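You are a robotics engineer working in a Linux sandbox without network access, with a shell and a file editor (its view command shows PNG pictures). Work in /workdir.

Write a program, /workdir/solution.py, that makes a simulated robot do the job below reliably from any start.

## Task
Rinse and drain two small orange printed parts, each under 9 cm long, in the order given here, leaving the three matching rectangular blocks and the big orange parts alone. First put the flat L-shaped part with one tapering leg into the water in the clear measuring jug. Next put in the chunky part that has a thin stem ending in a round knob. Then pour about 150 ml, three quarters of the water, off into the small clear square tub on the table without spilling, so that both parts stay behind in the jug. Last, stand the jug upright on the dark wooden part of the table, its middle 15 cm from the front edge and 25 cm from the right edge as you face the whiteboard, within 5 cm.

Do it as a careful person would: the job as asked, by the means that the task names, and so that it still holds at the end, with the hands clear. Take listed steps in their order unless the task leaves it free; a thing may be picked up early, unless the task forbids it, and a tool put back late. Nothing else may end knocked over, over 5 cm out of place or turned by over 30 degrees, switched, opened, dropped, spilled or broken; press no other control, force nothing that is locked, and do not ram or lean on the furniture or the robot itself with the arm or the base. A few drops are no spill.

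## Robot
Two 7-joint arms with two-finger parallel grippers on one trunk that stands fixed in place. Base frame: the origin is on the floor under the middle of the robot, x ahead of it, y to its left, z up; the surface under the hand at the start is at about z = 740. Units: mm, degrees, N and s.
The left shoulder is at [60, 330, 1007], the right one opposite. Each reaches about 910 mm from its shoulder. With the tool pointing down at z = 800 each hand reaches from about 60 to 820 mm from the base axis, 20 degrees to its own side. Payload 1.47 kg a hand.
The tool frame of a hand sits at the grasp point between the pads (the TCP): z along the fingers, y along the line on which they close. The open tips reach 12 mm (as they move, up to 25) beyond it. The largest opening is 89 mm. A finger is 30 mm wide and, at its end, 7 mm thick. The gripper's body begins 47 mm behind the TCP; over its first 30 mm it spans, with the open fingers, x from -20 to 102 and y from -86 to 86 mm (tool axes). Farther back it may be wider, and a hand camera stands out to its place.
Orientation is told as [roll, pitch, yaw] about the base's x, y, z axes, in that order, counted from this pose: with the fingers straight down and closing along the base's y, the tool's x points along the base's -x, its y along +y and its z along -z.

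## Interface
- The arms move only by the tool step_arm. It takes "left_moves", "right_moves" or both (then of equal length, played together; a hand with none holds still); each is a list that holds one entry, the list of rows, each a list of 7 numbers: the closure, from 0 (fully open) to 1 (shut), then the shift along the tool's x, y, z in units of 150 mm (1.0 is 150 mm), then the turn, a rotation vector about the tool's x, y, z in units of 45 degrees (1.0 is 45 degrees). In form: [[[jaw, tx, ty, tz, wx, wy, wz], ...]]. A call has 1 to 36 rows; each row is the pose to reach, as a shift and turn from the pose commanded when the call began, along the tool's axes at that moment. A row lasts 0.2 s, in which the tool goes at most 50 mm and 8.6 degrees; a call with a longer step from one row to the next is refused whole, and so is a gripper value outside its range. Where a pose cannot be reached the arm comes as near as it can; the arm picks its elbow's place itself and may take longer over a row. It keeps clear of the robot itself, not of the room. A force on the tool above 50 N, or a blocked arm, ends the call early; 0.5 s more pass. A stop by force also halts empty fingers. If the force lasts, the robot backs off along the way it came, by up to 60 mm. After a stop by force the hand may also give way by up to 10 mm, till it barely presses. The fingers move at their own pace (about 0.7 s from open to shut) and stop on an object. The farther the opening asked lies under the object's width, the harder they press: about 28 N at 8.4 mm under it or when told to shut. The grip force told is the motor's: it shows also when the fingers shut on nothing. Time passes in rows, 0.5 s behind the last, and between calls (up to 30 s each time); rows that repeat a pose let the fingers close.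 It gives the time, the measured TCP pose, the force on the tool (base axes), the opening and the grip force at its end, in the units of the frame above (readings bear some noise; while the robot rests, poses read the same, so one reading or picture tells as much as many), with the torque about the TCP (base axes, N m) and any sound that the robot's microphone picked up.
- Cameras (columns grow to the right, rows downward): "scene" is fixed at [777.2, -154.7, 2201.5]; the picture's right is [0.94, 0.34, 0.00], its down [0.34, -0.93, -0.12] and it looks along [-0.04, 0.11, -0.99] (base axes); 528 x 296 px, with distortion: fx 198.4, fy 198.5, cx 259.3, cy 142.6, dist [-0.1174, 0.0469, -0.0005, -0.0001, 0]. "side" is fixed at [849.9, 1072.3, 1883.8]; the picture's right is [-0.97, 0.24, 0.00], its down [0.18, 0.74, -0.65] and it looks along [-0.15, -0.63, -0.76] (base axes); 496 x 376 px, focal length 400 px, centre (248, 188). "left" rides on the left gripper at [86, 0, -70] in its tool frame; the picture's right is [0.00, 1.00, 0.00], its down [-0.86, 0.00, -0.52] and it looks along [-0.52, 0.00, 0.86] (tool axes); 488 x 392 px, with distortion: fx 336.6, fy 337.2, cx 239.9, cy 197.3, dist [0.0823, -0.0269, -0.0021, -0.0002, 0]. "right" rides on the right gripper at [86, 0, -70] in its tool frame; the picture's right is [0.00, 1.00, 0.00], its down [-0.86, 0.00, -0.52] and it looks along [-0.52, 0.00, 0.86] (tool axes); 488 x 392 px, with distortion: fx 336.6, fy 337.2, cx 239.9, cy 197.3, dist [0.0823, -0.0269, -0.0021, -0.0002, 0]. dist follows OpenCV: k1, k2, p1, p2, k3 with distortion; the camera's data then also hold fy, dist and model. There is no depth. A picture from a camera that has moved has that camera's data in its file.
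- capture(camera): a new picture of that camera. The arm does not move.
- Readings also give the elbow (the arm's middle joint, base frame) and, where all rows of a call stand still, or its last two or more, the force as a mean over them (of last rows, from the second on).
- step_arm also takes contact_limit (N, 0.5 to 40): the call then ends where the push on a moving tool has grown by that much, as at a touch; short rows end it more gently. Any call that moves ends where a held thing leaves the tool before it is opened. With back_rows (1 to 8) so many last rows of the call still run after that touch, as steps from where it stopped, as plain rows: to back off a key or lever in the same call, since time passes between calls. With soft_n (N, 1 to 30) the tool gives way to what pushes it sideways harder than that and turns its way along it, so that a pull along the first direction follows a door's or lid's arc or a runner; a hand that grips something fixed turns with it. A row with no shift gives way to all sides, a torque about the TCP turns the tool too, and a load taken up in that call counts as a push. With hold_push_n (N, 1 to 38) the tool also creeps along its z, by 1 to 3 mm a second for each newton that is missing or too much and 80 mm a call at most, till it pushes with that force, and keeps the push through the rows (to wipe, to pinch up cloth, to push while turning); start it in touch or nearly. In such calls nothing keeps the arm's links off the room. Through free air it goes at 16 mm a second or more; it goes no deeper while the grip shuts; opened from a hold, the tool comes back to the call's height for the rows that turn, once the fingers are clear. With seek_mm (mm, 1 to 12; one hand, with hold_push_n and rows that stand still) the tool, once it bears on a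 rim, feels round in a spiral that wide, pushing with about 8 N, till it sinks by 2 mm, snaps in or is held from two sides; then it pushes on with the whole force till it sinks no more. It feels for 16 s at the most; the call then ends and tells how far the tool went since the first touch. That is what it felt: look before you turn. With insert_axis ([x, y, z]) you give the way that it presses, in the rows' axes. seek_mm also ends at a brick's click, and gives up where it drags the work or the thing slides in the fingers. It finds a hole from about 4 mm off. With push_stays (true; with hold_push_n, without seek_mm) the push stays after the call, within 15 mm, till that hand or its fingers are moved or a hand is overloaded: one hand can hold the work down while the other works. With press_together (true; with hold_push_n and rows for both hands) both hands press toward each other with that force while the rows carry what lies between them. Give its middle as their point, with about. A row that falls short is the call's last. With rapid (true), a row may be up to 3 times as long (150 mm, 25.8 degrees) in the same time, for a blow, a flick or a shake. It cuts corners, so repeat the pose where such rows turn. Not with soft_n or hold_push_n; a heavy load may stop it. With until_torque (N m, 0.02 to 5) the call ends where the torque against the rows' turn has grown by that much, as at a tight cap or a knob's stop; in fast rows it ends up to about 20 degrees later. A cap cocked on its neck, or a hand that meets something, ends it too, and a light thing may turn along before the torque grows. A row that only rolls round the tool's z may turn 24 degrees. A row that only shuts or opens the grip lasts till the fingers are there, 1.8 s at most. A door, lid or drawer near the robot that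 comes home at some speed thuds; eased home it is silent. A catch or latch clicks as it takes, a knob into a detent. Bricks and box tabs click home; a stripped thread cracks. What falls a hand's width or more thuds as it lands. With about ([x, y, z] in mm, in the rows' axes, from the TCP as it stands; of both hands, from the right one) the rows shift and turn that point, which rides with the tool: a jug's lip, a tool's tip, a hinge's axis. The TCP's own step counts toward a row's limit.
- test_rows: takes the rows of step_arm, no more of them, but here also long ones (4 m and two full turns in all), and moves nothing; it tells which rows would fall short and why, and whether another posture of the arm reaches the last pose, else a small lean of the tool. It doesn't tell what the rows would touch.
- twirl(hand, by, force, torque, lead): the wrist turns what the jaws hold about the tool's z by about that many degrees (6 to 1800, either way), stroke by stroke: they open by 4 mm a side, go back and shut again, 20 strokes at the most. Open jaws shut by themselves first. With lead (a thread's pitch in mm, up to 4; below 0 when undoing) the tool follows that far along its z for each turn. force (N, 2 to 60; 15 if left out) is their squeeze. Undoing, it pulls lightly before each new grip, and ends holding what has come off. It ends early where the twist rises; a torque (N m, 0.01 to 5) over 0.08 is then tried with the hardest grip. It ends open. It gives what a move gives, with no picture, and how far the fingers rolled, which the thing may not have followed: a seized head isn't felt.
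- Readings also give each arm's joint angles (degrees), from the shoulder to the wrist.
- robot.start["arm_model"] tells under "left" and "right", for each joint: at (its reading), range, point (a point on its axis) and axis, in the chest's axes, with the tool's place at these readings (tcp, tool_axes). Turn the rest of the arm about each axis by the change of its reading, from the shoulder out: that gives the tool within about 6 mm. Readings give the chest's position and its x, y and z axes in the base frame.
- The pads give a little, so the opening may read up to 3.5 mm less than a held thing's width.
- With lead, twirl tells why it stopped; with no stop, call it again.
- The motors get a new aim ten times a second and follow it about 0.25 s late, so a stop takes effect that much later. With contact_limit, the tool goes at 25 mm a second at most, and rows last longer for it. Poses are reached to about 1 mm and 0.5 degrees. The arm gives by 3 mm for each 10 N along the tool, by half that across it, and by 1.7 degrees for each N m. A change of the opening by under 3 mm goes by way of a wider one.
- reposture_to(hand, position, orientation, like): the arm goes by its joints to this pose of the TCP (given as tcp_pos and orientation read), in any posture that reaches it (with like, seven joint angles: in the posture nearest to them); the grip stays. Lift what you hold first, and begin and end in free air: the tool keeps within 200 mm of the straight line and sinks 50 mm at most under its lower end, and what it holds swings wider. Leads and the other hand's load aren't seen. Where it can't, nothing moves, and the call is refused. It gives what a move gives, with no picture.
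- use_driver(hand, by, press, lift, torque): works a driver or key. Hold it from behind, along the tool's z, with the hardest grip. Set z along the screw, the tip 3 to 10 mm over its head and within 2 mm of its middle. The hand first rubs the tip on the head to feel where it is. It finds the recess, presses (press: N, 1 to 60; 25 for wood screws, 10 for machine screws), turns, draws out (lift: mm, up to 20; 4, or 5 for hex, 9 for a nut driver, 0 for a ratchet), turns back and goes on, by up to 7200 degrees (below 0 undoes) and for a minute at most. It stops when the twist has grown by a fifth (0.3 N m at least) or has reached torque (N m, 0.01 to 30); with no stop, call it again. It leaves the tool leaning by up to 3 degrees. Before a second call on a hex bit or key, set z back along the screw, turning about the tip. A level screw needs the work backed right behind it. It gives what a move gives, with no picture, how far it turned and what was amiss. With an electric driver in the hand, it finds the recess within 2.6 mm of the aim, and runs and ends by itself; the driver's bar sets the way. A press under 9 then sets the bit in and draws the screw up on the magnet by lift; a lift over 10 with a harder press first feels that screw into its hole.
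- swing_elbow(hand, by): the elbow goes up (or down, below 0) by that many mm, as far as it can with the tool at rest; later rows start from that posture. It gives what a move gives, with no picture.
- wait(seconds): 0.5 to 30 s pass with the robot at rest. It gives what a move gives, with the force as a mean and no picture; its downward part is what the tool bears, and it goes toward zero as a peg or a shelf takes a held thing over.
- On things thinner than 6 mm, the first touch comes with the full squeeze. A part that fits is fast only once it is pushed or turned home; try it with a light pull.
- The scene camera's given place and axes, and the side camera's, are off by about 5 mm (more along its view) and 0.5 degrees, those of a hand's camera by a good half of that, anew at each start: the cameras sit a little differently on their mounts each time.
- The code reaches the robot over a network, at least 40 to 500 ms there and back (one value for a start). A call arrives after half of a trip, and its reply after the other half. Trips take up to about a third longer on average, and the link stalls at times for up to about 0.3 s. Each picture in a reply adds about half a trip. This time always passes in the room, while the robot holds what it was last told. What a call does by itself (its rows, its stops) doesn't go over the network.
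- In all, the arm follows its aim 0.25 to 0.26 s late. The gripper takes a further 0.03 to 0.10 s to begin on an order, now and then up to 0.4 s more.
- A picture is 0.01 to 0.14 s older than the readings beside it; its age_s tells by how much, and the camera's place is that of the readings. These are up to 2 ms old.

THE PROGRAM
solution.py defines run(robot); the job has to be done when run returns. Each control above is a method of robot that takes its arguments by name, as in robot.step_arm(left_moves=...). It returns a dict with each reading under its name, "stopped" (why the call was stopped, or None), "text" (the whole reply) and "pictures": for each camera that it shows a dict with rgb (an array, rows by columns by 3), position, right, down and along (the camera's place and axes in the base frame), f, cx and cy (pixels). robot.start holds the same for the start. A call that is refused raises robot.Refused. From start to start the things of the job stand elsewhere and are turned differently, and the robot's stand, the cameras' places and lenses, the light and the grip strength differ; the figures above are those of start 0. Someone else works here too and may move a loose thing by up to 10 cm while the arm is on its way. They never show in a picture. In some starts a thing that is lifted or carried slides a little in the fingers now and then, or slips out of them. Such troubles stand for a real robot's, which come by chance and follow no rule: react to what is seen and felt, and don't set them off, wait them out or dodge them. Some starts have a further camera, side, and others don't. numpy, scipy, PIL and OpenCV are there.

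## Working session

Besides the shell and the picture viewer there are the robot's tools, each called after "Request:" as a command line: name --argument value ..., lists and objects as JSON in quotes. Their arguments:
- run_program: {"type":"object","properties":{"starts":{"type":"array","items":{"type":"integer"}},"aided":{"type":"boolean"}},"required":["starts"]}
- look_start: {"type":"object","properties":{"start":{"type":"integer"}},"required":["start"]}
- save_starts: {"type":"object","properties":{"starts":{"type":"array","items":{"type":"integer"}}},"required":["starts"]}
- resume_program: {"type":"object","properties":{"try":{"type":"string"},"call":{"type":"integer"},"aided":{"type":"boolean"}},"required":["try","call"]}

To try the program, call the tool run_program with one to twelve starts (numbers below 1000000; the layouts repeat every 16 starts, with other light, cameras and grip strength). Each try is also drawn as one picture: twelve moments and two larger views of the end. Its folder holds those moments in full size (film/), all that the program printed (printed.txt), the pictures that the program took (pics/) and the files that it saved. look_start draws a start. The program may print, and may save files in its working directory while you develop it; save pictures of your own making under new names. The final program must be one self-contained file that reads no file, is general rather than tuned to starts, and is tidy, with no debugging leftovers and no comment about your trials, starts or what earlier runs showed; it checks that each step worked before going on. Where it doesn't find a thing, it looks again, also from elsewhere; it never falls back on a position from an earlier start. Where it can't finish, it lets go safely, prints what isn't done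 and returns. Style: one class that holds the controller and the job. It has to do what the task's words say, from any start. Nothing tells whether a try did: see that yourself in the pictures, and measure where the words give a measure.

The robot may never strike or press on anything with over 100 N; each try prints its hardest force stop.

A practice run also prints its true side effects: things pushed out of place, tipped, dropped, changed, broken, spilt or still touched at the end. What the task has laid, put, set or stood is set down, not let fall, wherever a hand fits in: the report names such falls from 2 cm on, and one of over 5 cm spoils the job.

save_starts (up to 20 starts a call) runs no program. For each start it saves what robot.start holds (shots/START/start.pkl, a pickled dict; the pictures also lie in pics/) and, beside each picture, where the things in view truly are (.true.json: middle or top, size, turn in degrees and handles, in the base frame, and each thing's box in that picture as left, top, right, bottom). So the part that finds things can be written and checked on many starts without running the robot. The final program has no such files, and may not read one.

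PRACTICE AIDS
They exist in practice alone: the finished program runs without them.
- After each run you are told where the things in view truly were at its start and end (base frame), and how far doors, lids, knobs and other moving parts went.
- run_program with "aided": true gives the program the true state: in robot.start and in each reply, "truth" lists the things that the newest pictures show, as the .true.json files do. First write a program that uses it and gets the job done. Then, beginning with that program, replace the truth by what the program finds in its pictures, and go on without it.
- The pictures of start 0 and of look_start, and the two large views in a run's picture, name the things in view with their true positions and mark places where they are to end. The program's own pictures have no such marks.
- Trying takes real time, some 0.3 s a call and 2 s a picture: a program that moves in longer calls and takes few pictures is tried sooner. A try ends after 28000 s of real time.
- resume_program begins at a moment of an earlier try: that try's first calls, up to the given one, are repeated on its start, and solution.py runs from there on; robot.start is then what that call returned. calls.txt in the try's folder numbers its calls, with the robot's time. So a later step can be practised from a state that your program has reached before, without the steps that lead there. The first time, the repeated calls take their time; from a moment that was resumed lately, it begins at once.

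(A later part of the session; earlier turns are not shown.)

```bash
cd /workdir && sed -n 860,1284p solution.py; cp solution.py final_032.py; rm -rf src_v7; cp -r src src_v7
```

```text
    def find_goal(self):
        """The place for the jug, from the table's front right corner as seen in two views."""
        for picture in self.views(CORNER_VIEWS):
            contrast, corner = find_corner(picture)
            if contrast > 0.15 and np.all(corner[:2, 3] < self.jug[:2, 3] - [50, 0]):
                place = corner[:2, 3]
                for second in self.views([("right", (*(place + [200, 40]), 1260), place + [80, 30])]):
                    contrast, again = find_corner(second)
                    if contrast > 0.15 and apart(corner, again) < 25:
                        return (apply(corner, GOAL_FROM_CORNER) + apply(again, GOAL_FROM_CORNER))[:2] / 2
        raise RuntimeError("the table's front right corner is not to be seen")

    # ------------------------------------------------------------------ the parts

    def find(self, part, near, doubted):
        """Looks for a part round a pose, then all over the table, lying on its base and then on any side.

        A match counts for less where it was doubted before. Gives the picture, the likeness and the pose.
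        """
        count = len(BENCH_VIEWS + WOOD_VIEWS)
        nearby = [] if near is None else [(self.look_down(near), part["rests"], around(near, 200))]
        all_over = ((picture, rests, TABLE_AREA) for rests in (part["rests"][:1], part["rests"])
                    for picture in self.views(itertools.islice(self.table_views, count)))
        for picture, rests, area in itertools.chain(nearby, all_over):
            matches = ranked((likeness - 0.03 * sum(apart(pose, doubt) < 25 for doubt in doubted), pose)
                             for likeness, pose in find_part(picture, part, rests, *area) if apart(pose, self.jug) > 55)
            if matches and matches[0][0] > LIKENESS:
                return picture, *matches[0]
        raise RuntimeError(f"{part['name']} is not to be seen on the table")

    def plan_pinch(self, picture, part, pose, failed):
        """The easiest pinch of a part that keeps off its neighbours, with a hand that also reaches into the jug."""
        rest = rest_of(part, pose)
        key = part["name"], rest.tobytes()
        if key not in self.known_pinches:
            self.known_pinches[key] = pinches(apply(rest, part["skin"]))
        clutter = clutter_round(picture, part, pose)
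        options = []
        for cost, grasp, width, opening in self.known_pinches[key]:
            grasp = pose @ np.linalg.inv(rest) @ grasp
            path = [grasp @ shift([0, 0, -100]), grasp]
            room = [(self.clearance(apply(tool, HAND_BALLS[:, :3])) - HAND_BALLS[:, 3]).min() for tool in path]
            soles = apply(grasp, [(x, side * (opening / 2 + y), 18) for x in range(-16, 17, 4)
                                  for y in range(-6, 13, 3) for side in (1, -1)])
            cost += 3 * sample(clutter, project(picture, soles)).mean() + max(0, 25 - min(room)) / 25
            cost += 0.5 * sum(max(gap(grasp, tried)) < 15 for tried in failed)
            if room[0] > 5 and room[1] > -12:
                options.append((cost, path, width, opening))
        ways_in = self.ways_into_jug(np.zeros((1, 3)))
        return self.easiest(options, [hand for hand in HANDS if self.easiest(ways_in, [hand])])

    def pinch(self, hand, grasp, width, opening):
        """Comes down round a part and grips it. Tells whether it is in the hand."""
        self.set_opening(hand, opening)
        self.feel(hand, [shift(50 * UP) @ grasp, grasp])
        if gap(self.pose(hand), grasp)[0] < 6 and abs(self.set_opening(hand, 0) - width) < 6:
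            return True
        self.release(hand, opening)
        return False

    def release(self, hand, opening=None):
        """Opens the fingers a little, draws them straight up and opens them fully. Gives the pose where they opened."""
        pose = self.pose(hand)
        self.set_opening(hand, opening or self.opening(hand) + 14)
        if pose[2, 3] < RELEASE_Z + 80:
            self.move(hand, [shift(100 * UP) @ pose], speed=100.0)
        self.set_opening(hand, FULL_OPENING)
        return pose

    def pick(self, part, near):
        """Finds a part and grips it. Gives the hand and the part's corners in the tool frame."""
        doubted, failed, sighting = [], [], None
        for _ in range(12):
            picture, from_afar, near = sighting or self.find(part, near, doubted)
            sighting, choice = None, self.plan_pinch(picture, part, near, failed)
            if choice is None:
                doubted.append(near)
                continue
            hand, joints, (_, (before, grasp), width, opening) = choice
            if self.go(hand, before, joints):
                picture = self.look(hand)
                close_up, seen = (find_part(picture, part, [rest_of(part, near)], *around(near, 130)) or [(0, near)])[0]
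                if max(gap(seen, near)) > 15 and close_up > LIKENESS:
                    sighting = picture, close_up, seen
                    continue
                if max(gap(seen, near)) > 15 or (from_afar + close_up) / 2 < LIKENESS + 0.01:
                    doubted.append(near)
                elif self.pinch(hand, seen @ np.linalg.inv(near) @ grasp, width, opening):
                    return hand, apply(np.linalg.inv(self.pose(hand)) @ seen, np.concatenate(part["bodies"]))
            failed.append(grasp)
        raise RuntimeError(f"{part['name']} could not be gripped")

    def ways_into_jug(self, corners):
        """Options to lower a held part into the middle of the jug, as deep as the hand fits."""
        outline = np.vstack([corners, [(x, y, -20) for x in (-15, 15) for y in (-38, 38)]])
        options = []
        for azimuth, lean in itertools.product(range(0, 360, 30), (0, 15, 30, 40)):
            tool = tool_pose([0, 0, RELEASE_Z + lean / 4], azimuth, lean)
            middle, radius = cv2.minEnclosingCircle(apply(tool, outline)[:, :2].astype(np.float32))
            tool = shift(self.jug[:2, 3] - middle) @ tool
            options.append((lean / 60 + max(0, radius - 45) / 15, [shift(115 * UP) @ tool, tool]))
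        return options

    def lower_into_jug(self, hand, corners):
        """Carries a held part over the jug and down into it. Tells whether it is inside."""
        choice = self.easiest(self.ways_into_jug(corners), [hand])
        if choice is None:
            return False
        _, joints, (_, (over, inside)) = choice
        if not (self.go(hand, over, joints) and self.holds_something(hand) and self.jug_is_still_there(hand)):
            return False
        if self.feel(hand, [inside], speed=20.0) and self.holds_something(hand):
            self.move(hand, [shift(5 * UP) @ self.pose(hand)])
        return self.pose(hand)[2, 3] < inside[2, 3] + 15 and self.jug_is_still_there(hand)

    def put_in_jug(self, hand, corners):
        """Lets go of a held part in the jug, or puts it back if that fails. Gives the pose where it left the hand."""
        origin = self.pose(hand)
        self.move(hand, [shift(60 * UP) @ origin], speed=100.0)
        inside = self.holds_something(hand) and self.lower_into_jug(hand, corners)
        if self.holds_something(hand) and not inside:
            self.go(hand, shift(50 * UP) @ origin)
            self.feel(hand, [origin])
        return self.release(hand)

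    def rinse(self, part, covered):
        """Puts a part into the jug, in which orange things cover an area. Gives the area that they cover then."""
        last = None
        for _ in range(7):
            last = self.put_in_jug(*self.pick(part, last))
            area = self.measure_jug()
            if area > covered + 400 or (area > 500 and apart(last, self.jug) < 35):
                return area
        raise RuntimeError(f"{part['name']} did not get into the jug")

    # ------------------------------------------------------------------ planning the jug's ways

    def plan_carry(self, hand, grip, joints, start, ending):
        """Ways to carry the jug from start, with each turn about the vertical, the easiest first.

        ending gives a cost and the last poses for the spout's azimuth.
        A way is its cost, its path and the last posture.
        """
        swings, costs, paths = np.arange(-260, 261, 20), [], []
        for swing in swings:
            cost, last = ending(heading(start[:3, 1]) - 90 + swing)
            line = carrying_path(start, last[0], swing)
            crosses = min(apart(pose, self.tub) for pose in line[1:-1]) < 142
            costs.append(cost + abs(swing) / 900 + 0.6 * crosses)
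            paths.append([start, *(shift(crosses * HOP * UP) @ line), *last])
        ends, strain = self.track(hand, np.tile(joints, (len(swings), 1)), np.array(paths) @ grip)
        return sorted(zip(costs + strain + 2 * (strain > 1), paths, ends), key=lambda way: way[0])

    def plan_standing(self, hand, grip, joints, start, place):
        """The cost and the path of the easiest way to stand the jug at a place, its handle off the tub.

        A place is an x and a y, and may add the azimuth toward which the spout should roughly point.
        """
        def ending(azimuth):
            end = standing(*place[:2], azimuth) @ shift(-JUG_MIDDLE)
            crowded = apart(end @ shift([-85, 0, 0]), self.tub) < 85 or apart(end, self.tub) < 115
            askew = sum(max(0, abs(wrap(azimuth - wish)) - 45) for wish in place[2:])
            return 10 * crowded + askew / 30, [lifted(end), end]

        return self.plan_carry(hand, grip, joints, start, ending)[0][:2]

    def plan_pour(self, hand, grip, joints, start, place):
        """The cost and the path of the easiest way to the tub that allows pouring and going on to a place.

        It is better if the jug stays over the dark wood, where it shows well.
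        """
        def ending(azimuth):
            poses = [pouring_pose(self.tub, azimuth, tilt) for tilt in (*tilts, *tilts[-2::-1])]
            return max(0, abs(wrap(azimuth)) - 110) / 250, poses

        tilts = np.linspace(CARRY_TILT, LIKELY_TILT, 6)
        ways = self.plan_carry(hand, grip, joints, start, ending)[:3]
        return cheapest((cost if cost > 2 else max(cost, self.plan_standing(hand, grip, end, path[-1], place)[0]),
                         path[:2 - 2 * len(tilts)]) for cost, path, end in ways)

    def ways_to_take_jug(self):
        """The ways to grip and lift the jug, as cost, strain, hand, grip, first posture and last posture."""
        for hand, (cost, lean, point) in itertools.product(HANDS, HANDLE_GRIPS):
            grip = tool_pose(point, 180, -lean)
            before = self.jug @ grip @ shift([0, 0, -70])
            path = np.array([[self.raised(hand, before), before, self.jug @ grip, lifted(self.jug) @ grip]])
            joints, strains = (a[0] for a in self.postures(hand, [before]))
            joints = joints[np.argsort(strains)][:np.sum(strains < 1)]
            for n, posture in enumerate(joints):
                if all(np.abs(posture - earlier).max() > 25 for earlier in joints[:n]):
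                    end, strain = self.track(hand, posture[None], path)
                    if strain[0] < 1:
                        yield cost, strain[0], hand, grip, posture, end[0]

    def plan_hold(self, plan_on, places):
        """The first of the places to which plan_on leads, and the easiest hold for that.

        Gives the place, the hand, the grip and the posture, or None.
        """
        ways = list(self.ways_to_take_jug())
        for place in places:
            holds = []
            for cost, strain, hand, grip, posture, end in ways:
                worst = max(strain, plan_on(hand, grip, end, lifted(self.jug), place)[0])
                if worst < 2:
                    holds.append((cost + worst, place, hand, grip, posture))
            if holds:
                return cheapest(holds)[1:]
        return None

    def handover_place(self, goal):
        """A place for the jug off the tub, in front of the robot and with the handle where both hands reach it."""
        tub_y = self.tub[1, 3]
        return goal[0] + 10, tub_y - np.copysign(max(190, abs(tub_y)), tub_y), 180

    # ------------------------------------------------------------------ holding the jug

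    def take_jug(self, hand, grip, joints):
        """Grips the jug's handle and lifts it. Tells whether the hand bears it."""
        grasp, self.grip = self.jug @ grip, grip
        if not (self.go(hand, grasp @ shift([0, 0, -70]), joints) and self.jug_is_still_there(hand)):
            return False
        self.set_opening(hand, HANDLE_OPENING)
        if self.feel(hand, [grasp]) is None and abs(self.set_opening(hand, 0) - HANDLE_WIDTH) < 3.5:
            seen = find_grip(self.look(hand), self.pose(hand), grip)[1]
            self.first_grip = grip, (seen if slide(grip, seen) < MOST_SLIDE else grip)
            self.move(hand, [shift(15 * UP) @ grasp], speed=20.0)
            if self.weigh(hand, 1.5) > 1.2 and self.carry(hand, [lifted(self.jug)], speed=80.0):
                return True
            self.lower_jug(hand, self.jug)
        self.leave_jug(hand)
        return False

    def held_jug(self, hand):
        return self.pose(hand) @ np.linalg.inv(self.grip)

    def note_grip(self, hand):
        """Looks how the jug hangs in the hand, and notes it if that shows clearly.

        Tells whether it did show clearly, and whether the jug seems to sit about as it was taken.
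        """
        taken, seen_then = self.first_grip
        seen_last = seen_then @ np.linalg.inv(taken) @ self.grip
        support, seen = find_grip(self.look(hand), self.pose(hand), taken, [seen_last])
        firm = slide(seen_then, seen) < MOST_SLIDE
        clear = support > (0.3 if firm else 0.5)
        if clear:
            self.grip = taken @ np.linalg.inv(seen_then) @ seen
        return clear, firm

    def grip_is_firm(self, hand):
        if not self.holds_something(hand):
            return False
        clear, firm = self.note_grip(hand)
        return firm if clear else self.heed("grip", firm)

    def carry(self, hand, path, speed=120.0):
        """Takes the held jug through poses. Tells whether it got there."""
        if not self.holds_something(hand) or self.move(hand, np.array(path) @ self.grip, speed, spin=28.0):
            return False
        return self.holds_something(hand)

    def lower_jug(self, hand, pose):
        """Rights the held jug over a standing pose and lowers it to a touch. Tells whether it is on the table."""
        for height, speed in ((30, 25.0), (15, 25.0), (-30, 12.0), (-30, 12.0)):
            if self.holds_something(hand):
                self.note_grip(hand)
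                self.feel(hand, [shift(height * UP) @ pose @ self.grip], speed)
            if not self.holds_something(hand):
                self.jug_has_fallen = True
                return False
            if height < 0 and apply(self.held_jug(hand), JUG["bodies"][0])[:, 2].min() < TABLE_Z + 18:
                return True
        return False

    def leave_jug(self, hand):
        self.set_opening(hand, HANDLE_OPENING)
        self.move(hand, [self.pose(hand) @ shift([0, 0, -60])], speed=60.0)
        self.set_opening(hand, FULL_OPENING)

    def stand_jug(self, hand, places):
        """Sets the held jug down at the first of the places where that works, or else where it is, and lets go.

        A place that strains the arm is tried last. Tells whether the jug was on the table when the fingers opened.
        """
        set_down = False
        for most, place in itertools.product((3.3, 10), places):
            cost, path = self.plan_standing(hand, self.grip, self.joints(hand), self.held_jug(hand), place)
            if cost < most and self.carry(hand, path[1:-1]):
                set_down = self.lower_jug(hand, path[-1])
                if set_down:
                    break
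                self.carry(hand, [path[-2]])
        set_down = set_down or self.lower_jug(hand, beneath(self.held_jug(hand)))
        self.jug = beneath(self.held_jug(hand))
        self.leave_jug(hand)
        return set_down

    def move_jug(self, places):
        """Takes the measured jug to the first of the places that a hand can reach. Tells whether it was set down."""
        hold = self.plan_hold(self.plan_standing, places)
        if hold is None:
            raise RuntimeError("no hand can take the jug by its handle")
        place, hand, grip, joints = hold
        return self.take_jug(hand, grip, joints) and self.stand_jug(hand, [place, middle_of(self.jug)])

    # ------------------------------------------------------------------ pouring

    def tip(self, hand, azimuth, tilt, rate):
        """Tips the jug about its lip. Tells whether it got to that tilt."""
        now = tilt_of(self.held_jug(hand))
        tilts = np.linspace(now, tilt, int(abs(tilt - now) / 3) + 2)
        path = [pouring_pose(self.tub, azimuth, at) @ self.grip for at in tilts]
        return self.holds_something(hand) and self.feel(hand, path, spin=rate) is None

    def bring_to_tub(self, hand, next_place):
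        """Carries the jug to the tub, tips it short of pouring and weighs it. Gives the spout's azimuth or None."""
        for attempt in range(4):
            sightings = ranked(self.sight_tub())
            if sightings and all(apart(pose, self.tub) > 10 for _, pose in sightings):
                self.tub, self.alarms["tub"] = sightings[0][1], 0
            if (attempt and not sightings) or not self.grip_is_firm(hand):
                return None
            cost, path = self.plan_pour(hand, self.grip, self.joints(hand), self.held_jug(hand), next_place)
            if cost > 10 or not self.carry(hand, path[1:]) or not self.grip_is_firm(hand):
                return None
            azimuth = heading(path[-1][:3, 0])
            if self.tub_is_still_there():
                if self.tip(hand, azimuth, DRY_TILT, 10.0):
                    self.drained_weight = self.drained_weight or self.weigh(hand, 20.0) - POUR_ML * NEWTON_PER_ML
                    if self.tub_is_still_there():
                        return azimuth
                self.tip(hand, azimuth, CARRY_TILT, 12.0)
            self.carry(hand, path[-2::-1])
        return None

    def pour(self, hand, next_place):
        """Pours into the tub in steps, weighing the jug after each. Tells whether no more is to be poured."""
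        azimuth = self.bring_to_tub(hand, next_place)
        if azimuth is None:
            return False
        tilt = DRY_TILT
        for _ in range(14):
            if self.to_pour < 7 or not self.grip_is_firm(hand):
                break
            tilt = max(FIRST_TILT, tilt_of(self.held_jug(hand)) + np.clip(self.to_pour / ML_PER_DEGREE, 1, 4))
            if tilt > MOST_TILT or not self.tip(hand, azimuth, tilt, 2.5):
                break
            self.weigh(hand, 2.0)
            weight = self.weigh(hand, 12.0)
            if self.holds_something(hand):
                self.to_pour = (weight - self.drained_weight) / NEWTON_PER_ML
        self.tip(hand, azimuth, CARRY_TILT, 12.0)
        return self.to_pour < POUR_TOLERANCE or tilt > MOST_TILT

    def drain(self, goal):
        """Pours the water off into the tub and sets the jug down, at the goal if the same hand reaches that.

        A jug that no hand can pour from is moved first. Tells whether it was set down at the end.
        """
        self.jug_in_the_way = False
        for _ in range(9):
            self.tub = self.locate(TUB, self.tub)[0]
            self.measure_jug()
            hold = self.plan_hold(self.plan_pour, [goal, self.handover_place(goal)])
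            if hold is None:
                self.move_jug([self.handover_place(goal)])
                continue
            place, hand, grip, joints = hold
            self.watch_tub(hand)
            if self.take_jug(hand, grip, joints):
                if self.pour(hand, place):
                    return self.stand_jug(hand, [place, middle_of(self.jug)])
                under_way = apart(self.held_jug(hand), self.jug) > 50
                self.stand_jug(hand, [middle_of(self.jug), place] if under_way else [])
        raise RuntimeError("the water could not be poured off")

    # ------------------------------------------------------------------ the job

    def settle_jug(self, goal, set_down):
        """Sees that the jug has been set down at the goal, and does that if not. Gives the orange area in it."""
        for moves_left in range(5, -1, -1):
            area = self.measure_jug()
            if set_down and np.linalg.norm(middle_of(self.jug) - goal) < GOAL_TOLERANCE:
                return area
            if moves_left:
                set_down = self.move_jug([goal, self.handover_place(goal)])
        raise RuntimeError("the jug could not be set down at its place")

    def report(self, covered):
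        """Checks and prints the result, when orange things cover an area in the jug."""
        self.tub, picture = self.locate(TUB, self.tub)
        faults = []
        if abs(self.to_pour) > POUR_TOLERANCE:
            faults.append(f"the water poured off is not about {POUR_ML:.0f} ml")
        if covered < 900 or orange_in(picture, self.tub, 28) > 400:
            faults.append("the parts are not both in the jug")
        print(f"Not done as asked: {'; '.join(faults)}." if faults else "The job is done.",
              f"By weight, {POUR_ML - self.to_pour:.0f} ml were poured off.")

    def do_job(self):
        steps = [f"put {part['name']} into the jug" for part in PARTS]
        steps += ["pour the water off", "stand the jug at its place", "check the result"]
        try:
            covered = self.measure_jug()
            self.tub = self.locate(TUB, None)[0]
            for part in PARTS:
                covered = self.rinse(part, covered)
                steps.pop(0)
            goal = self.find_goal()
            set_down = self.drain(goal)
            steps.pop(0)
            covered = self.settle_jug(goal, set_down)
            steps.pop(0)
            self.report(covered)
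        except RuntimeError as trouble:
            print(f"Stopped: {trouble}. Not done: {'; '.join(steps)}.")
        if self.jug_has_fallen:
            print("The jug slipped out of the hand on the way and may have splashed.")
        self.park(self.working)


def run(robot):
    JugRinser(robot).do_job()
```

Request:
run_program --starts '[81,82,83,84,85,86,87,88,89,90,91,92]'

```text
start 81: the program ran to its end; ended at 332 s after 122 calls; force stops 0; side effects: none; picture: runs/032_start81/film.png
truly, at the start (base frame, mm): printed gripper finger middle [669.0, 512.0, 747.0], turned -177.0 degrees; measuring jug middle [432.0, -25.0, 812.0], turned -90.0 degrees; printed pivot arm middle [762.0, -38.0, 753.0], turned 78.0 degrees; empty parts tub middle [383.0, 285.0, 782.0], turned -147.0 degrees; work table top [713.0, 190.0, 740.0], turned -90.0 degrees; block three brass insert middle [500.0, 170.0, 757.0], slid to 0.0 (shut 0.0, open 4.0); block two brass insert middle [500.0, 235.0, 757.0], slid to 0.0 (shut 0.0, open 4.0); printed mount block middle [500.0, 170.0, 748.0], turned -87.0 degrees; printed mount block middle [500.0, 235.0, 748.0], turned -95.0 degrees; block one brass insert middle [500.0, 300.0, 757.0], slid to 0.0 (shut 0.0, open 4.0); signal wire middle [544.0, -16.0, 741.0]; signal wire middle [546.0, -14.0, 741.0]; printed mount block middle [500.0, 300.0, 748.0], turned -86.0 degrees; bus adapter board middle [611.0, -120.0, 746.0], turned 164.0 degrees; bus adapter board middle [612.0, -170.0, 746.0], turned -29.0 degrees; voltage converter board middle [607.0, -224.0, 748.0], turned 118.0 degrees
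truly, at the end (base frame, mm): printed gripper finger middle [379.0, -140.0, 763.0], turned 157.0 degrees; measuring jug middle [375.0, -171.0, 812.0], turned -110.0 degrees; printed pivot arm middle [405.0, -152.0, 790.0], turned -155.0 degrees; empty parts tub middle [383.0, 285.0, 782.0], turned -147.0 degrees; work table top [713.0, 190.0, 740.0], turned -90.0 degrees; harness wire middle [532.0, -571.0, 772.0]; cycloid disc middle [512.0, 480.0, 744.0], turned -90.0 degrees; heat shrink pack middle [667.0, -640.0, 872.0], turned -90.0 degrees; harness wire middle [543.0, -595.0, 772.0]; harness wire middle [518.0, -576.0, 756.0]; harness wire middle [540.0, -607.0, 767.0]; harness wire middle [542.0, -559.0, 755.0]; new ring bearing middle [512.0, 390.0, 743.0], turned -90.0 degrees; harness wire middle [531.0, -649.0, 773.0]; block one brass insert middle [500.0, 300.0, 757.0], slid to 0.0 (shut 0.0, open 4.0)
truly, parts that move: block three brass insert slides from 0 (shut) to 4 (open) mm: 0 at the start, 0 to 0 on the way, 0 at the end; block two brass insert slides from 0 (shut) to 4 (open) mm: 0 at the start, 0 to 0 on the way, 0 at the end; block one brass insert slides from 0 (shut) to 4 (open) mm: 0 at the start, 0 to 0 on the way, 0 at the end; motor six rotor turns from 0 (shut) to 360 (open) degrees: 0 at the start, 0 to 0 on the way, 0 at the end; trip button slides from 0 (shut) to 3 (open) mm: -0 at the start, -0 to -0 on the way, -0 at the end; iron heat key slides from 0 (shut) to 2 (open) mm: -0 at the start, -0 to -0 on the way, -0 at the end
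The job is done. By weight, 149 ml were poured off.

start 82: the program ran to its end; ended at 325 s after 118 calls; force stops 0; side effects: none; picture: runs/032_start82/film.png
truly, at the start (base frame, mm): printed gripper finger middle [672.0, 304.0, 747.0], turned -131.0 degrees; measuring jug middle [482.0, -125.0, 812.0], turned -90.0 degrees; printed pivot arm middle [770.0, -200.0, 753.0], turned -118.0 degrees; empty parts tub middle [423.0, 162.0, 782.0], turned -146.0 degrees; work table top [763.0, 90.0, 740.0], turned -90.0 degrees; rubber stud cap middle [674.0, 626.0, 765.0], turned -176.0 degrees; reset lever middle [701.0, 628.0, 771.0], turned to 0.3 degrees (shut 0.0, open 35.0); trip button middle [711.0, 600.0, 776.0], slid to -0.0 (shut 0.0, open 3.0); circuit breaker middle [707.0, 616.0, 757.0], turned -176.0 degrees; rubber stud cap middle [741.0, 605.0, 765.0], turned -176.0 degrees
truly, at the end (base frame, mm): printed gripper finger middle [388.0, -237.0, 796.0], turned -127.0 degrees; measuring jug middle [427.0, -269.0, 812.0], turned -29.0 degrees; printed pivot arm middle [402.0, -255.0, 767.0], turned -139.0 degrees; empty parts tub middle [423.0, 162.0, 782.0], turned -146.0 degrees; work table top [763.0, 90.0, 740.0], turned -90.0 degrees
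truly, parts that move: reset lever turns from 0 (shut) to 35 (open) degrees: 0.3 at the start, 0.3 to 0.3 on the way, 0.3 at the end; trip button slides from 0 (shut) to 3 (open) mm: -0 at the start, -0 to -0 on the way, -0 at the end; block two brass insert slides from 0 (shut) to 4 (open) mm: 0 at the start, 0 to 0 on the way, 0 at the end; block one brass insert slides from 0 (shut) to 4 (open) mm: 0 at the start, 0 to 0 on the way, 0 at the end; block three brass insert slides from 0 (shut) to 4 (open) mm: 0 at the start, 0 to 0 on the way, 0 at the end; motor six rotor turns from 0 (shut) to 360 (open) degrees: 0 at the start, 0 to 0 on the way, 0 at the end
The job is done. By weight, 153 ml were poured off.

start 83: the program ran to its end; ended at 340 s after 121 calls; force stops 0; side effects: none; picture: runs/032_start83/film.png
truly, at the start (base frame, mm): printed gripper finger middle [761.0, 242.0, 747.0], turned 118.0 degrees; measuring jug middle [532.0, -125.0, 812.0], turned -90.0 degrees; printed pivot arm middle [745.0, -25.0, 753.0], turned -159.0 degrees; empty parts tub middle [487.0, 163.0, 782.0], turned -13.0 degrees; work table top [813.0, 90.0, 740.0], turned -90.0 degrees
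truly, at the end (base frame, mm): printed gripper finger middle [454.0, -277.0, 763.0], turned 27.0 degrees; measuring jug middle [465.0, -281.0, 812.0], turned -50.0 degrees; printed pivot arm middle [441.0, -247.0, 777.0], turned -150.0 degrees; empty parts tub middle [487.0, 163.0, 782.0], turned -13.0 degrees; work table top [813.0, 90.0, 740.0], turned -90.0 degrees
truly, parts that move: block three brass insert slides from 0 (shut) to 4 (open) mm: 0 at the start, 0 to 0 on the way, 0 at the end; block two brass insert slides from 0 (shut) to 4 (open) mm: 0 at the start, 0 to 0 on the way, 0 at the end; block one brass insert slides from 0 (shut) to 4 (open) mm: 0 at the start, 0 to 0 on the way, 0 at the end; motor six rotor turns from 0 (shut) to 360 (open) degrees: 0 at the start, 0 to 0 on the way, 0 at the end
The job is done. By weight, 156 ml were poured off.

start 84: the program ran to its end; ended at 350 s after 130 calls; force stops 0; side effects: none; picture: runs/032_start84/film.png
truly, at the start (base frame, mm): printed gripper finger middle [666.0, 213.0, 747.0], turned -8.0 degrees; measuring jug middle [462.0, -121.0, 812.0], turned 135.0 degrees; printed pivot arm middle [694.0, -127.0, 753.0], turned -103.0 degrees; empty parts tub middle [415.0, 41.0, 782.0], turned -6.0 degrees; work table top [763.0, 90.0, 740.0], turned -90.0 degrees
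truly, at the end (base frame, mm): printed gripper finger middle [423.0, -240.0, 759.0], turned 25.0 degrees; measuring jug middle [432.0, -272.0, 812.0], turned -65.0 degrees; printed pivot arm middle [407.0, -259.0, 784.0], turned 167.0 degrees; empty parts tub middle [415.0, 41.0, 782.0], turned -6.0 degrees; work table top [763.0, 90.0, 740.0], turned -90.0 degrees
truly, parts that move: block one brass insert slides from 0 (shut) to 4 (open) mm: 0 at the start, 0 to 0 on the way, 0 at the end; block three brass insert slides from 0 (shut) to 4 (open) mm: 0 at the start, 0 to 0 on the way, 0 at the end; block two brass insert slides from 0 (shut) to 4 (open) mm: 0 at the start, 0 to 0 on the way, 0 at the end; motor six rotor turns from 0 (shut) to 360 (open) degrees: 0 at the start, 0 to 0 on the way, 0 at the end
The job is done. By weight, 151 ml were poured off.

start 85: the program ran to its end; ended at 578 s after 219 calls; force stops 0; side effects: none; picture: runs/032_start85/film.png
truly, at the start (base frame, mm): printed gripper finger middle [699.0, 187.0, 747.0], turned -64.0 degrees; measuring jug middle [482.0, -125.0, 812.0], turned -90.0 degrees; printed pivot arm middle [762.0, -188.0, 753.0], turned 162.0 degrees; empty parts tub middle [467.0, 218.0, 782.0], turned 82.0 degrees; work table top [763.0, 90.0, 740.0], turned -90.0 degrees; block two brass insert middle [550.0, 135.0, 757.0], slid to 0.0 (shut 0.0, open 4.0)
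truly, at the end (base frame, mm): printed gripper finger middle [401.0, -294.0, 775.0], turned 135.0 degrees; measuring jug middle [437.0, -267.0, 812.0], turned 10.0 degrees; printed pivot arm middle [429.0, -266.0, 757.0], turned -125.0 degrees; empty parts tub middle [467.0, 218.0, 782.0], turned 82.0 degrees; work table top [763.0, 90.0, 740.0], turned -90.0 degrees
truly, parts that move: block two brass insert slides from 0 (shut) to 4 (open) mm: 0 at the start, 0 to 0 on the way, 0 at the end; block one brass insert slides from 0 (shut) to 4 (open) mm: 0 at the start, 0 to 0 on the way, 0 at the end; block three brass insert slides from 0 (shut) to 4 (open) mm: 0 at the start, 0 to 0 on the way, 0 at the end; motor six rotor turns from 0 (shut) to 360 (open) degrees: 0 at the start, 0 to 0 on the way, 0 at the end
The job is done. By weight, 150 ml were poured off.

start 86: the program ran to its end; ended at 329 s after 126 calls; force stops 0; side effects: none; picture: runs/032_start86/film.png
truly, at the start (base frame, mm): printed gripper finger middle [674.0, 323.0, 747.0], turned -8.0 degrees; measuring jug middle [433.0, -225.0, 812.0], turned -90.0 degrees; printed pivot arm middle [832.0, -274.0, 753.0], turned 11.0 degrees; empty parts tub middle [393.0, 84.0, 782.0], turned -141.0 degrees; work table top [712.0, -10.0, 740.0], turned -90.0 degrees
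truly, at the end (base frame, mm): printed gripper finger middle [349.0, -340.0, 775.0], turned 48.0 degrees; measuring jug middle [381.0, -375.0, 812.0], turned -70.0 degrees; printed pivot arm middle [367.0, -351.0, 754.0], turned -132.0 degrees; empty parts tub middle [393.0, 84.0, 782.0], turned -141.0 degrees; work table top [712.0, -10.0, 740.0], turned -90.0 degrees; rubber stud cap middle [624.0, 527.0, 765.0], turned -176.0 degrees
truly, parts that move: block three brass insert slides from 0 (shut) to 4 (open) mm: 0 at the start, 0 to 0 on the way, 0 at the end; block one brass insert slides from 0 (shut) to 4 (open) mm: 0 at the start, 0 to 0 on the way, 0 at the end; block two brass insert slides from 0 (shut) to 4 (open) mm: 0 at the start, 0 to 0 on the way, 0 at the end; trip button slides from 0 (shut) to 3 (open) mm: -0 at the start, -0 to -0 on the way, -0 at the end; reset lever turns from 0 (shut) to 35 (open) degrees: 0.3 at the start, 0.3 to 0.3 on the way, 0.3 at the end; press carriage slides from 0 (shut) to 32 (open) mm: -0 at the start, -0 to -0 on the way, -0 at the end; iron power key slides from 0 (shut) to 2 (open) mm: -0 at the start, -0 to -0 on the way, -0 at the end; iron heat key slides from 0 (shut) to 2 (open) mm: -0 at the start, -0 to -0 on the way, -0 at the end
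The job is done. By weight, 150 ml were poured off.

start 87: the program ran to its end; ended at 259 s after 109 calls; force stops 0; side effects: none; picture: runs/032_start87/film.png
truly, at the start (base frame, mm): printed gripper finger middle [744.0, 389.0, 747.0], turned 132.0 degrees; measuring jug middle [483.0, -25.0, 812.0], turned -90.0 degrees; printed pivot arm middle [695.0, 46.0, 753.0], turned -23.0 degrees; empty parts tub middle [453.0, 117.0, 782.0], turned -75.0 degrees; work table top [762.0, 190.0, 740.0], turned -90.0 degrees
truly, at the end (base frame, mm): printed gripper finger middle [744.0, 389.0, 747.0], turned 132.0 degrees; measuring jug middle [483.0, -25.0, 812.0], turned -90.0 degrees; printed pivot arm middle [695.0, 46.0, 753.0], turned -23.0 degrees; empty parts tub middle [453.0, 117.0, 782.0], turned -75.0 degrees; work table top [762.0, 190.0, 740.0], turned -90.0 degrees; harness wire middle [582.0, -571.0, 772.0]; cycloid disc middle [562.0, 480.0, 744.0], turned -90.0 degrees; harness wire middle [568.0, -576.0, 756.0]; harness wire middle [593.0, -595.0, 772.0]
truly, parts that move: block three brass insert slides from 0 (shut) to 4 (open) mm: 0 at the start, 0 to 0 on the way, 0 at the end; block two brass insert slides from 0 (shut) to 4 (open) mm: 0 at the start, 0 to 0 on the way, 0 at the end; block one brass insert slides from 0 (shut) to 4 (open) mm: 0 at the start, 0 to 0 on the way, 0 at the end; motor six rotor turns from 0 (shut) to 360 (open) degrees: 0 at the start, 0 to 0 on the way, 0 at the end; trip button slides from 0 (shut) to 3 (open) mm: -0 at the start, -0 to -0 on the way, -0 at the end
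Stopped: the flat L-shaped part is not to be seen on the table. Not done: put the flat L-shaped part into the jug; put the chunky part with the knob into the jug; pour the water off; stand the jug at its place; check the result.

start 88: the program ran to its end; ended at 329 s after 127 calls; force stops 0; side effects: none; picture: runs/032_start88/film.png
truly, at the start (base frame, mm): printed gripper finger middle [608.0, 322.0, 747.0], turned 4.0 degrees; measuring jug middle [420.0, -119.0, 812.0], turned 128.0 degrees; printed pivot arm middle [849.0, -128.0, 753.0], turned -90.0 degrees; empty parts tub middle [396.0, 66.0, 782.0], turned -51.0 degrees; work table top [713.0, 90.0, 740.0], turned -90.0 degrees; block two brass insert middle [500.0, 135.0, 757.0], slid to 0.0 (shut 0.0, open 4.0); block three brass insert middle [500.0, 70.0, 757.0], slid to 0.0 (shut 0.0, open 4.0); block one brass insert middle [500.0, 200.0, 757.0], slid to 0.0 (shut 0.0, open 4.0); printed mount block middle [500.0, 135.0, 748.0], turned -95.0 degrees; printed mount block middle [500.0, 70.0, 748.0], turned -87.0 degrees; printed mount block middle [500.0, 200.0, 748.0], turned -86.0 degrees; signal wire middle [544.0, -116.0, 741.0]; signal wire middle [546.0, -114.0, 741.0]; new ring bearing middle [512.0, 290.0, 743.0], turned -90.0 degrees; bus adapter board middle [611.0, -220.0, 746.0], turned 164.0 degrees
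truly, at the end (base frame, mm): printed gripper finger middle [349.0, -235.0, 801.0], turned -174.0 degrees; measuring jug middle [384.0, -273.0, 812.0], turned -52.0 degrees; printed pivot arm middle [360.0, -243.0, 777.0], turned 50.0 degrees; empty parts tub middle [396.0, 66.0, 782.0], turned -51.0 degrees; work table top [713.0, 90.0, 740.0], turned -90.0 degrees; cycloid disc middle [512.0, 380.0, 744.0], turned -90.0 degrees; harness wire middle [532.0, -671.0, 772.0]
truly, parts that move: block two brass insert slides from 0 (shut) to 4 (open) mm: 0 at the start, 0 to 0 on the way, 0 at the end; block three brass insert slides from 0 (shut) to 4 (open) mm: 0 at the start, 0 to 0 on the way, 0 at the end; block one brass insert slides from 0 (shut) to 4 (open) mm: 0 at the start, 0 to 0 on the way, 0 at the end; motor six rotor turns from 0 (shut) to 360 (open) degrees: 0 at the start, 0 to 0 on the way, 0 at the end; iron heat key slides from 0 (shut) to 2 (open) mm: -0 at the start, -0 to -0 on the way, -0 at the end; press carriage slides from 0 (shut) to 32 (open) mm: -0 at the start, -0 to -0 on the way, -0 at the end
The job is done. By weight, 144 ml were poured off.

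start 89: the program ran to its end; ended at 404 s after 150 calls; force stops 0; side effects: none; picture: runs/032_start89/film.png
truly, at the start (base frame, mm): printed gripper finger middle [715.0, 346.0, 747.0], turned -152.0 degrees; measuring jug middle [483.0, -75.0, 812.0], turned -90.0 degrees; printed pivot arm middle [690.0, -33.0, 753.0], turned -141.0 degrees; empty parts tub middle [448.0, 229.0, 782.0], turned -80.0 degrees; work table top [762.0, 140.0, 740.0], turned -90.0 degrees
truly, at the end (base frame, mm): printed gripper finger middle [464.0, -197.0, 798.0], turned 121.0 degrees; measuring jug middle [419.0, -220.0, 812.0], turned -142.0 degrees; printed pivot arm middle [445.0, -203.0, 767.0], turned 109.0 degrees; empty parts tub middle [448.0, 229.0, 782.0], turned -80.0 degrees; work table top [762.0, 140.0, 740.0], turned -90.0 degrees; cycloid disc middle [562.0, 430.0, 744.0], turned -90.0 degrees; harness wire middle [582.0, -621.0, 772.0]
truly, parts that move: block three brass insert slides from 0 (shut) to 4 (open) mm: 0 at the start, 0 to 0 on the way, 0 at the end; block two brass insert slides from 0 (shut) to 4 (open) mm: 0 at the start, 0 to 0 on the way, 0 at the end; block one brass insert slides from 0 (shut) to 4 (open) mm: 0 at the start, 0 to 0 on the way, 0 at the end; motor six rotor turns from 0 (shut) to 360 (open) degrees: 0 at the start, 0 to 0 on the way, 0 at the end
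The job is done. By weight, 153 ml were poured off.
The jug slipped out of the hand on the way and may have splashed.

start 90: the program ran to its end; ended at 409 s after 148 calls; force stops 0; side effects: none; picture: runs/032_start90/film.png
truly, at the start (base frame, mm): printed gripper finger middle [754.0, 336.0, 747.0], turned -80.0 degrees; measuring jug middle [483.0, -125.0, 812.0], turned -90.0 degrees; printed pivot arm middle [786.0, -158.0, 753.0], turned -105.0 degrees; empty parts tub middle [421.0, 183.0, 782.0], turned -121.0 degrees; work table top [762.0, 90.0, 740.0], turned -90.0 degrees
truly, at the end (base frame, mm): printed gripper finger middle [403.0, -236.0, 775.0], turned 28.0 degrees; measuring jug middle [435.0, -271.0, 812.0], turned -31.0 degrees; printed pivot arm middle [416.0, -270.0, 767.0], turned -162.0 degrees; empty parts tub middle [421.0, 183.0, 782.0], turned -121.0 degrees; work table top [762.0, 90.0, 740.0], turned -90.0 degrees
truly, parts that move: block three brass insert slides from 0 (shut) to 4 (open) mm: 0 at the start, 0 to 0 on the way, 0 at the end; block two brass insert slides from 0 (shut) to 4 (open) mm: 0 at the start, 0 to 0 on the way, 0 at the end; block one brass insert slides from 0 (shut) to 4 (open) mm: 0 at the start, 0 to 0 on the way, 0 at the end; motor six rotor turns from 0 (shut) to 360 (open) degrees: 0 at the start, 0 to 0 on the way, 0 at the end
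The job is done. By weight, 153 ml were poured off.

start 91: the program ran to its end; ended at 361 s after 121 calls; force stops 0; side effects: none; picture: runs/032_start91/film.png
truly, at the start (base frame, mm): printed gripper finger middle [626.0, 292.0, 747.0], turned 179.0 degrees; measuring jug middle [482.0, -25.0, 812.0], turned -90.0 degrees; printed pivot arm middle [813.0, -64.0, 753.0], turned -29.0 degrees; empty parts tub middle [444.0, 191.0, 782.0], turned -16.0 degrees; work table top [763.0, 190.0, 740.0], turned -90.0 degrees
truly, at the end (base frame, mm): printed gripper finger middle [445.0, -170.0, 766.0], turned 92.0 degrees; measuring jug middle [424.0, -175.0, 812.0], turned -109.0 degrees; printed pivot arm middle [415.0, -135.0, 777.0], turned -28.0 degrees; empty parts tub middle [444.0, 191.0, 782.0], turned -16.0 degrees; work table top [763.0, 190.0, 740.0], turned -90.0 degrees; harness wire middle [582.0, -571.0, 772.0]; cycloid disc middle [562.0, 480.0, 744.0], turned -90.0 degrees; harness wire middle [568.0, -576.0, 756.0]; harness wire middle [593.0, -595.0, 772.0]
truly, parts that move: block three brass insert slides from 0 (shut) to 4 (open) mm: 0 at the start, 0 to 0 on the way, 0 at the end; block two brass insert slides from 0 (shut) to 4 (open) mm: 0 at the start, 0 to 0 on the way, 0 at the end; block one brass insert slides from 0 (shut) to 4 (open) mm: 0 at the start, 0 to 0 on the way, 0 at the end; motor six rotor turns from 0 (shut) to 360 (open) degrees: 0 at the start, 0 to 0 on the way, 0 at the end
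The job is done. By weight, 154 ml were poured off.

start 92: the program ran to its end; ended at 382 s after 133 calls; force stops 0; side effects: none; picture: runs/032_start92/film.png
truly, at the start (base frame, mm): printed gripper finger middle [647.0, 353.0, 747.0], turned 132.0 degrees; measuring jug middle [432.0, -75.0, 812.0], turned -90.0 degrees; printed pivot arm middle [789.0, -96.0, 753.0], turned 154.0 degrees; empty parts tub middle [404.0, 84.0, 782.0], turned 169.0 degrees; work table top [713.0, 140.0, 740.0], turned -90.0 degrees
truly, at the end (base frame, mm): printed gripper finger middle [412.0, -214.0, 761.0], turned -42.0 degrees; measuring jug middle [378.0, -226.0, 812.0], turned -149.0 degrees; printed pivot arm middle [396.0, -203.0, 772.0], turned 148.0 degrees; empty parts tub middle [404.0, 84.0, 782.0], turned 169.0 degrees; work table top [713.0, 140.0, 740.0], turned -90.0 degrees; cycloid disc middle [512.0, 430.0, 744.0], turned -90.0 degrees; harness wire middle [532.0, -621.0, 772.0]; harness wire middle [543.0, -645.0, 772.0]; harness wire middle [518.0, -626.0, 756.0]; harness wire middle [542.0, -609.0, 755.0]; heat shrink pack middle [667.0, -690.0, 872.0], turned -90.0 degrees; harness wire middle [540.0, -657.0, 767.0]
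truly, parts that move: block three brass insert slides from 0 (shut) to 4 (open) mm: 0 at the start, 0 to 0 on the way, 0 at the end; block two brass insert slides from 0 (shut) to 4 (open) mm: 0 at the start, 0 to 0 on the way, 0 at the end; block one brass insert slides from 0 (shut) to 4 (open) mm: 0 at the start, 0 to 0 on the way, 0 at the end; motor six rotor turns from 0 (shut) to 360 (open) degrees: 0 at the start, 0 to 0 on the way, 0 at the end; iron heat key slides from 0 (shut) to 2 (open) mm: -0 at the start, -0 to -0 on the way, -0 at the end; press carriage slides from 0 (shut) to 32 (open) mm: -0 at the start, -0 to -0 on the way, -0 at the end
The job is done. By weight, 144 ml were poured off.
```

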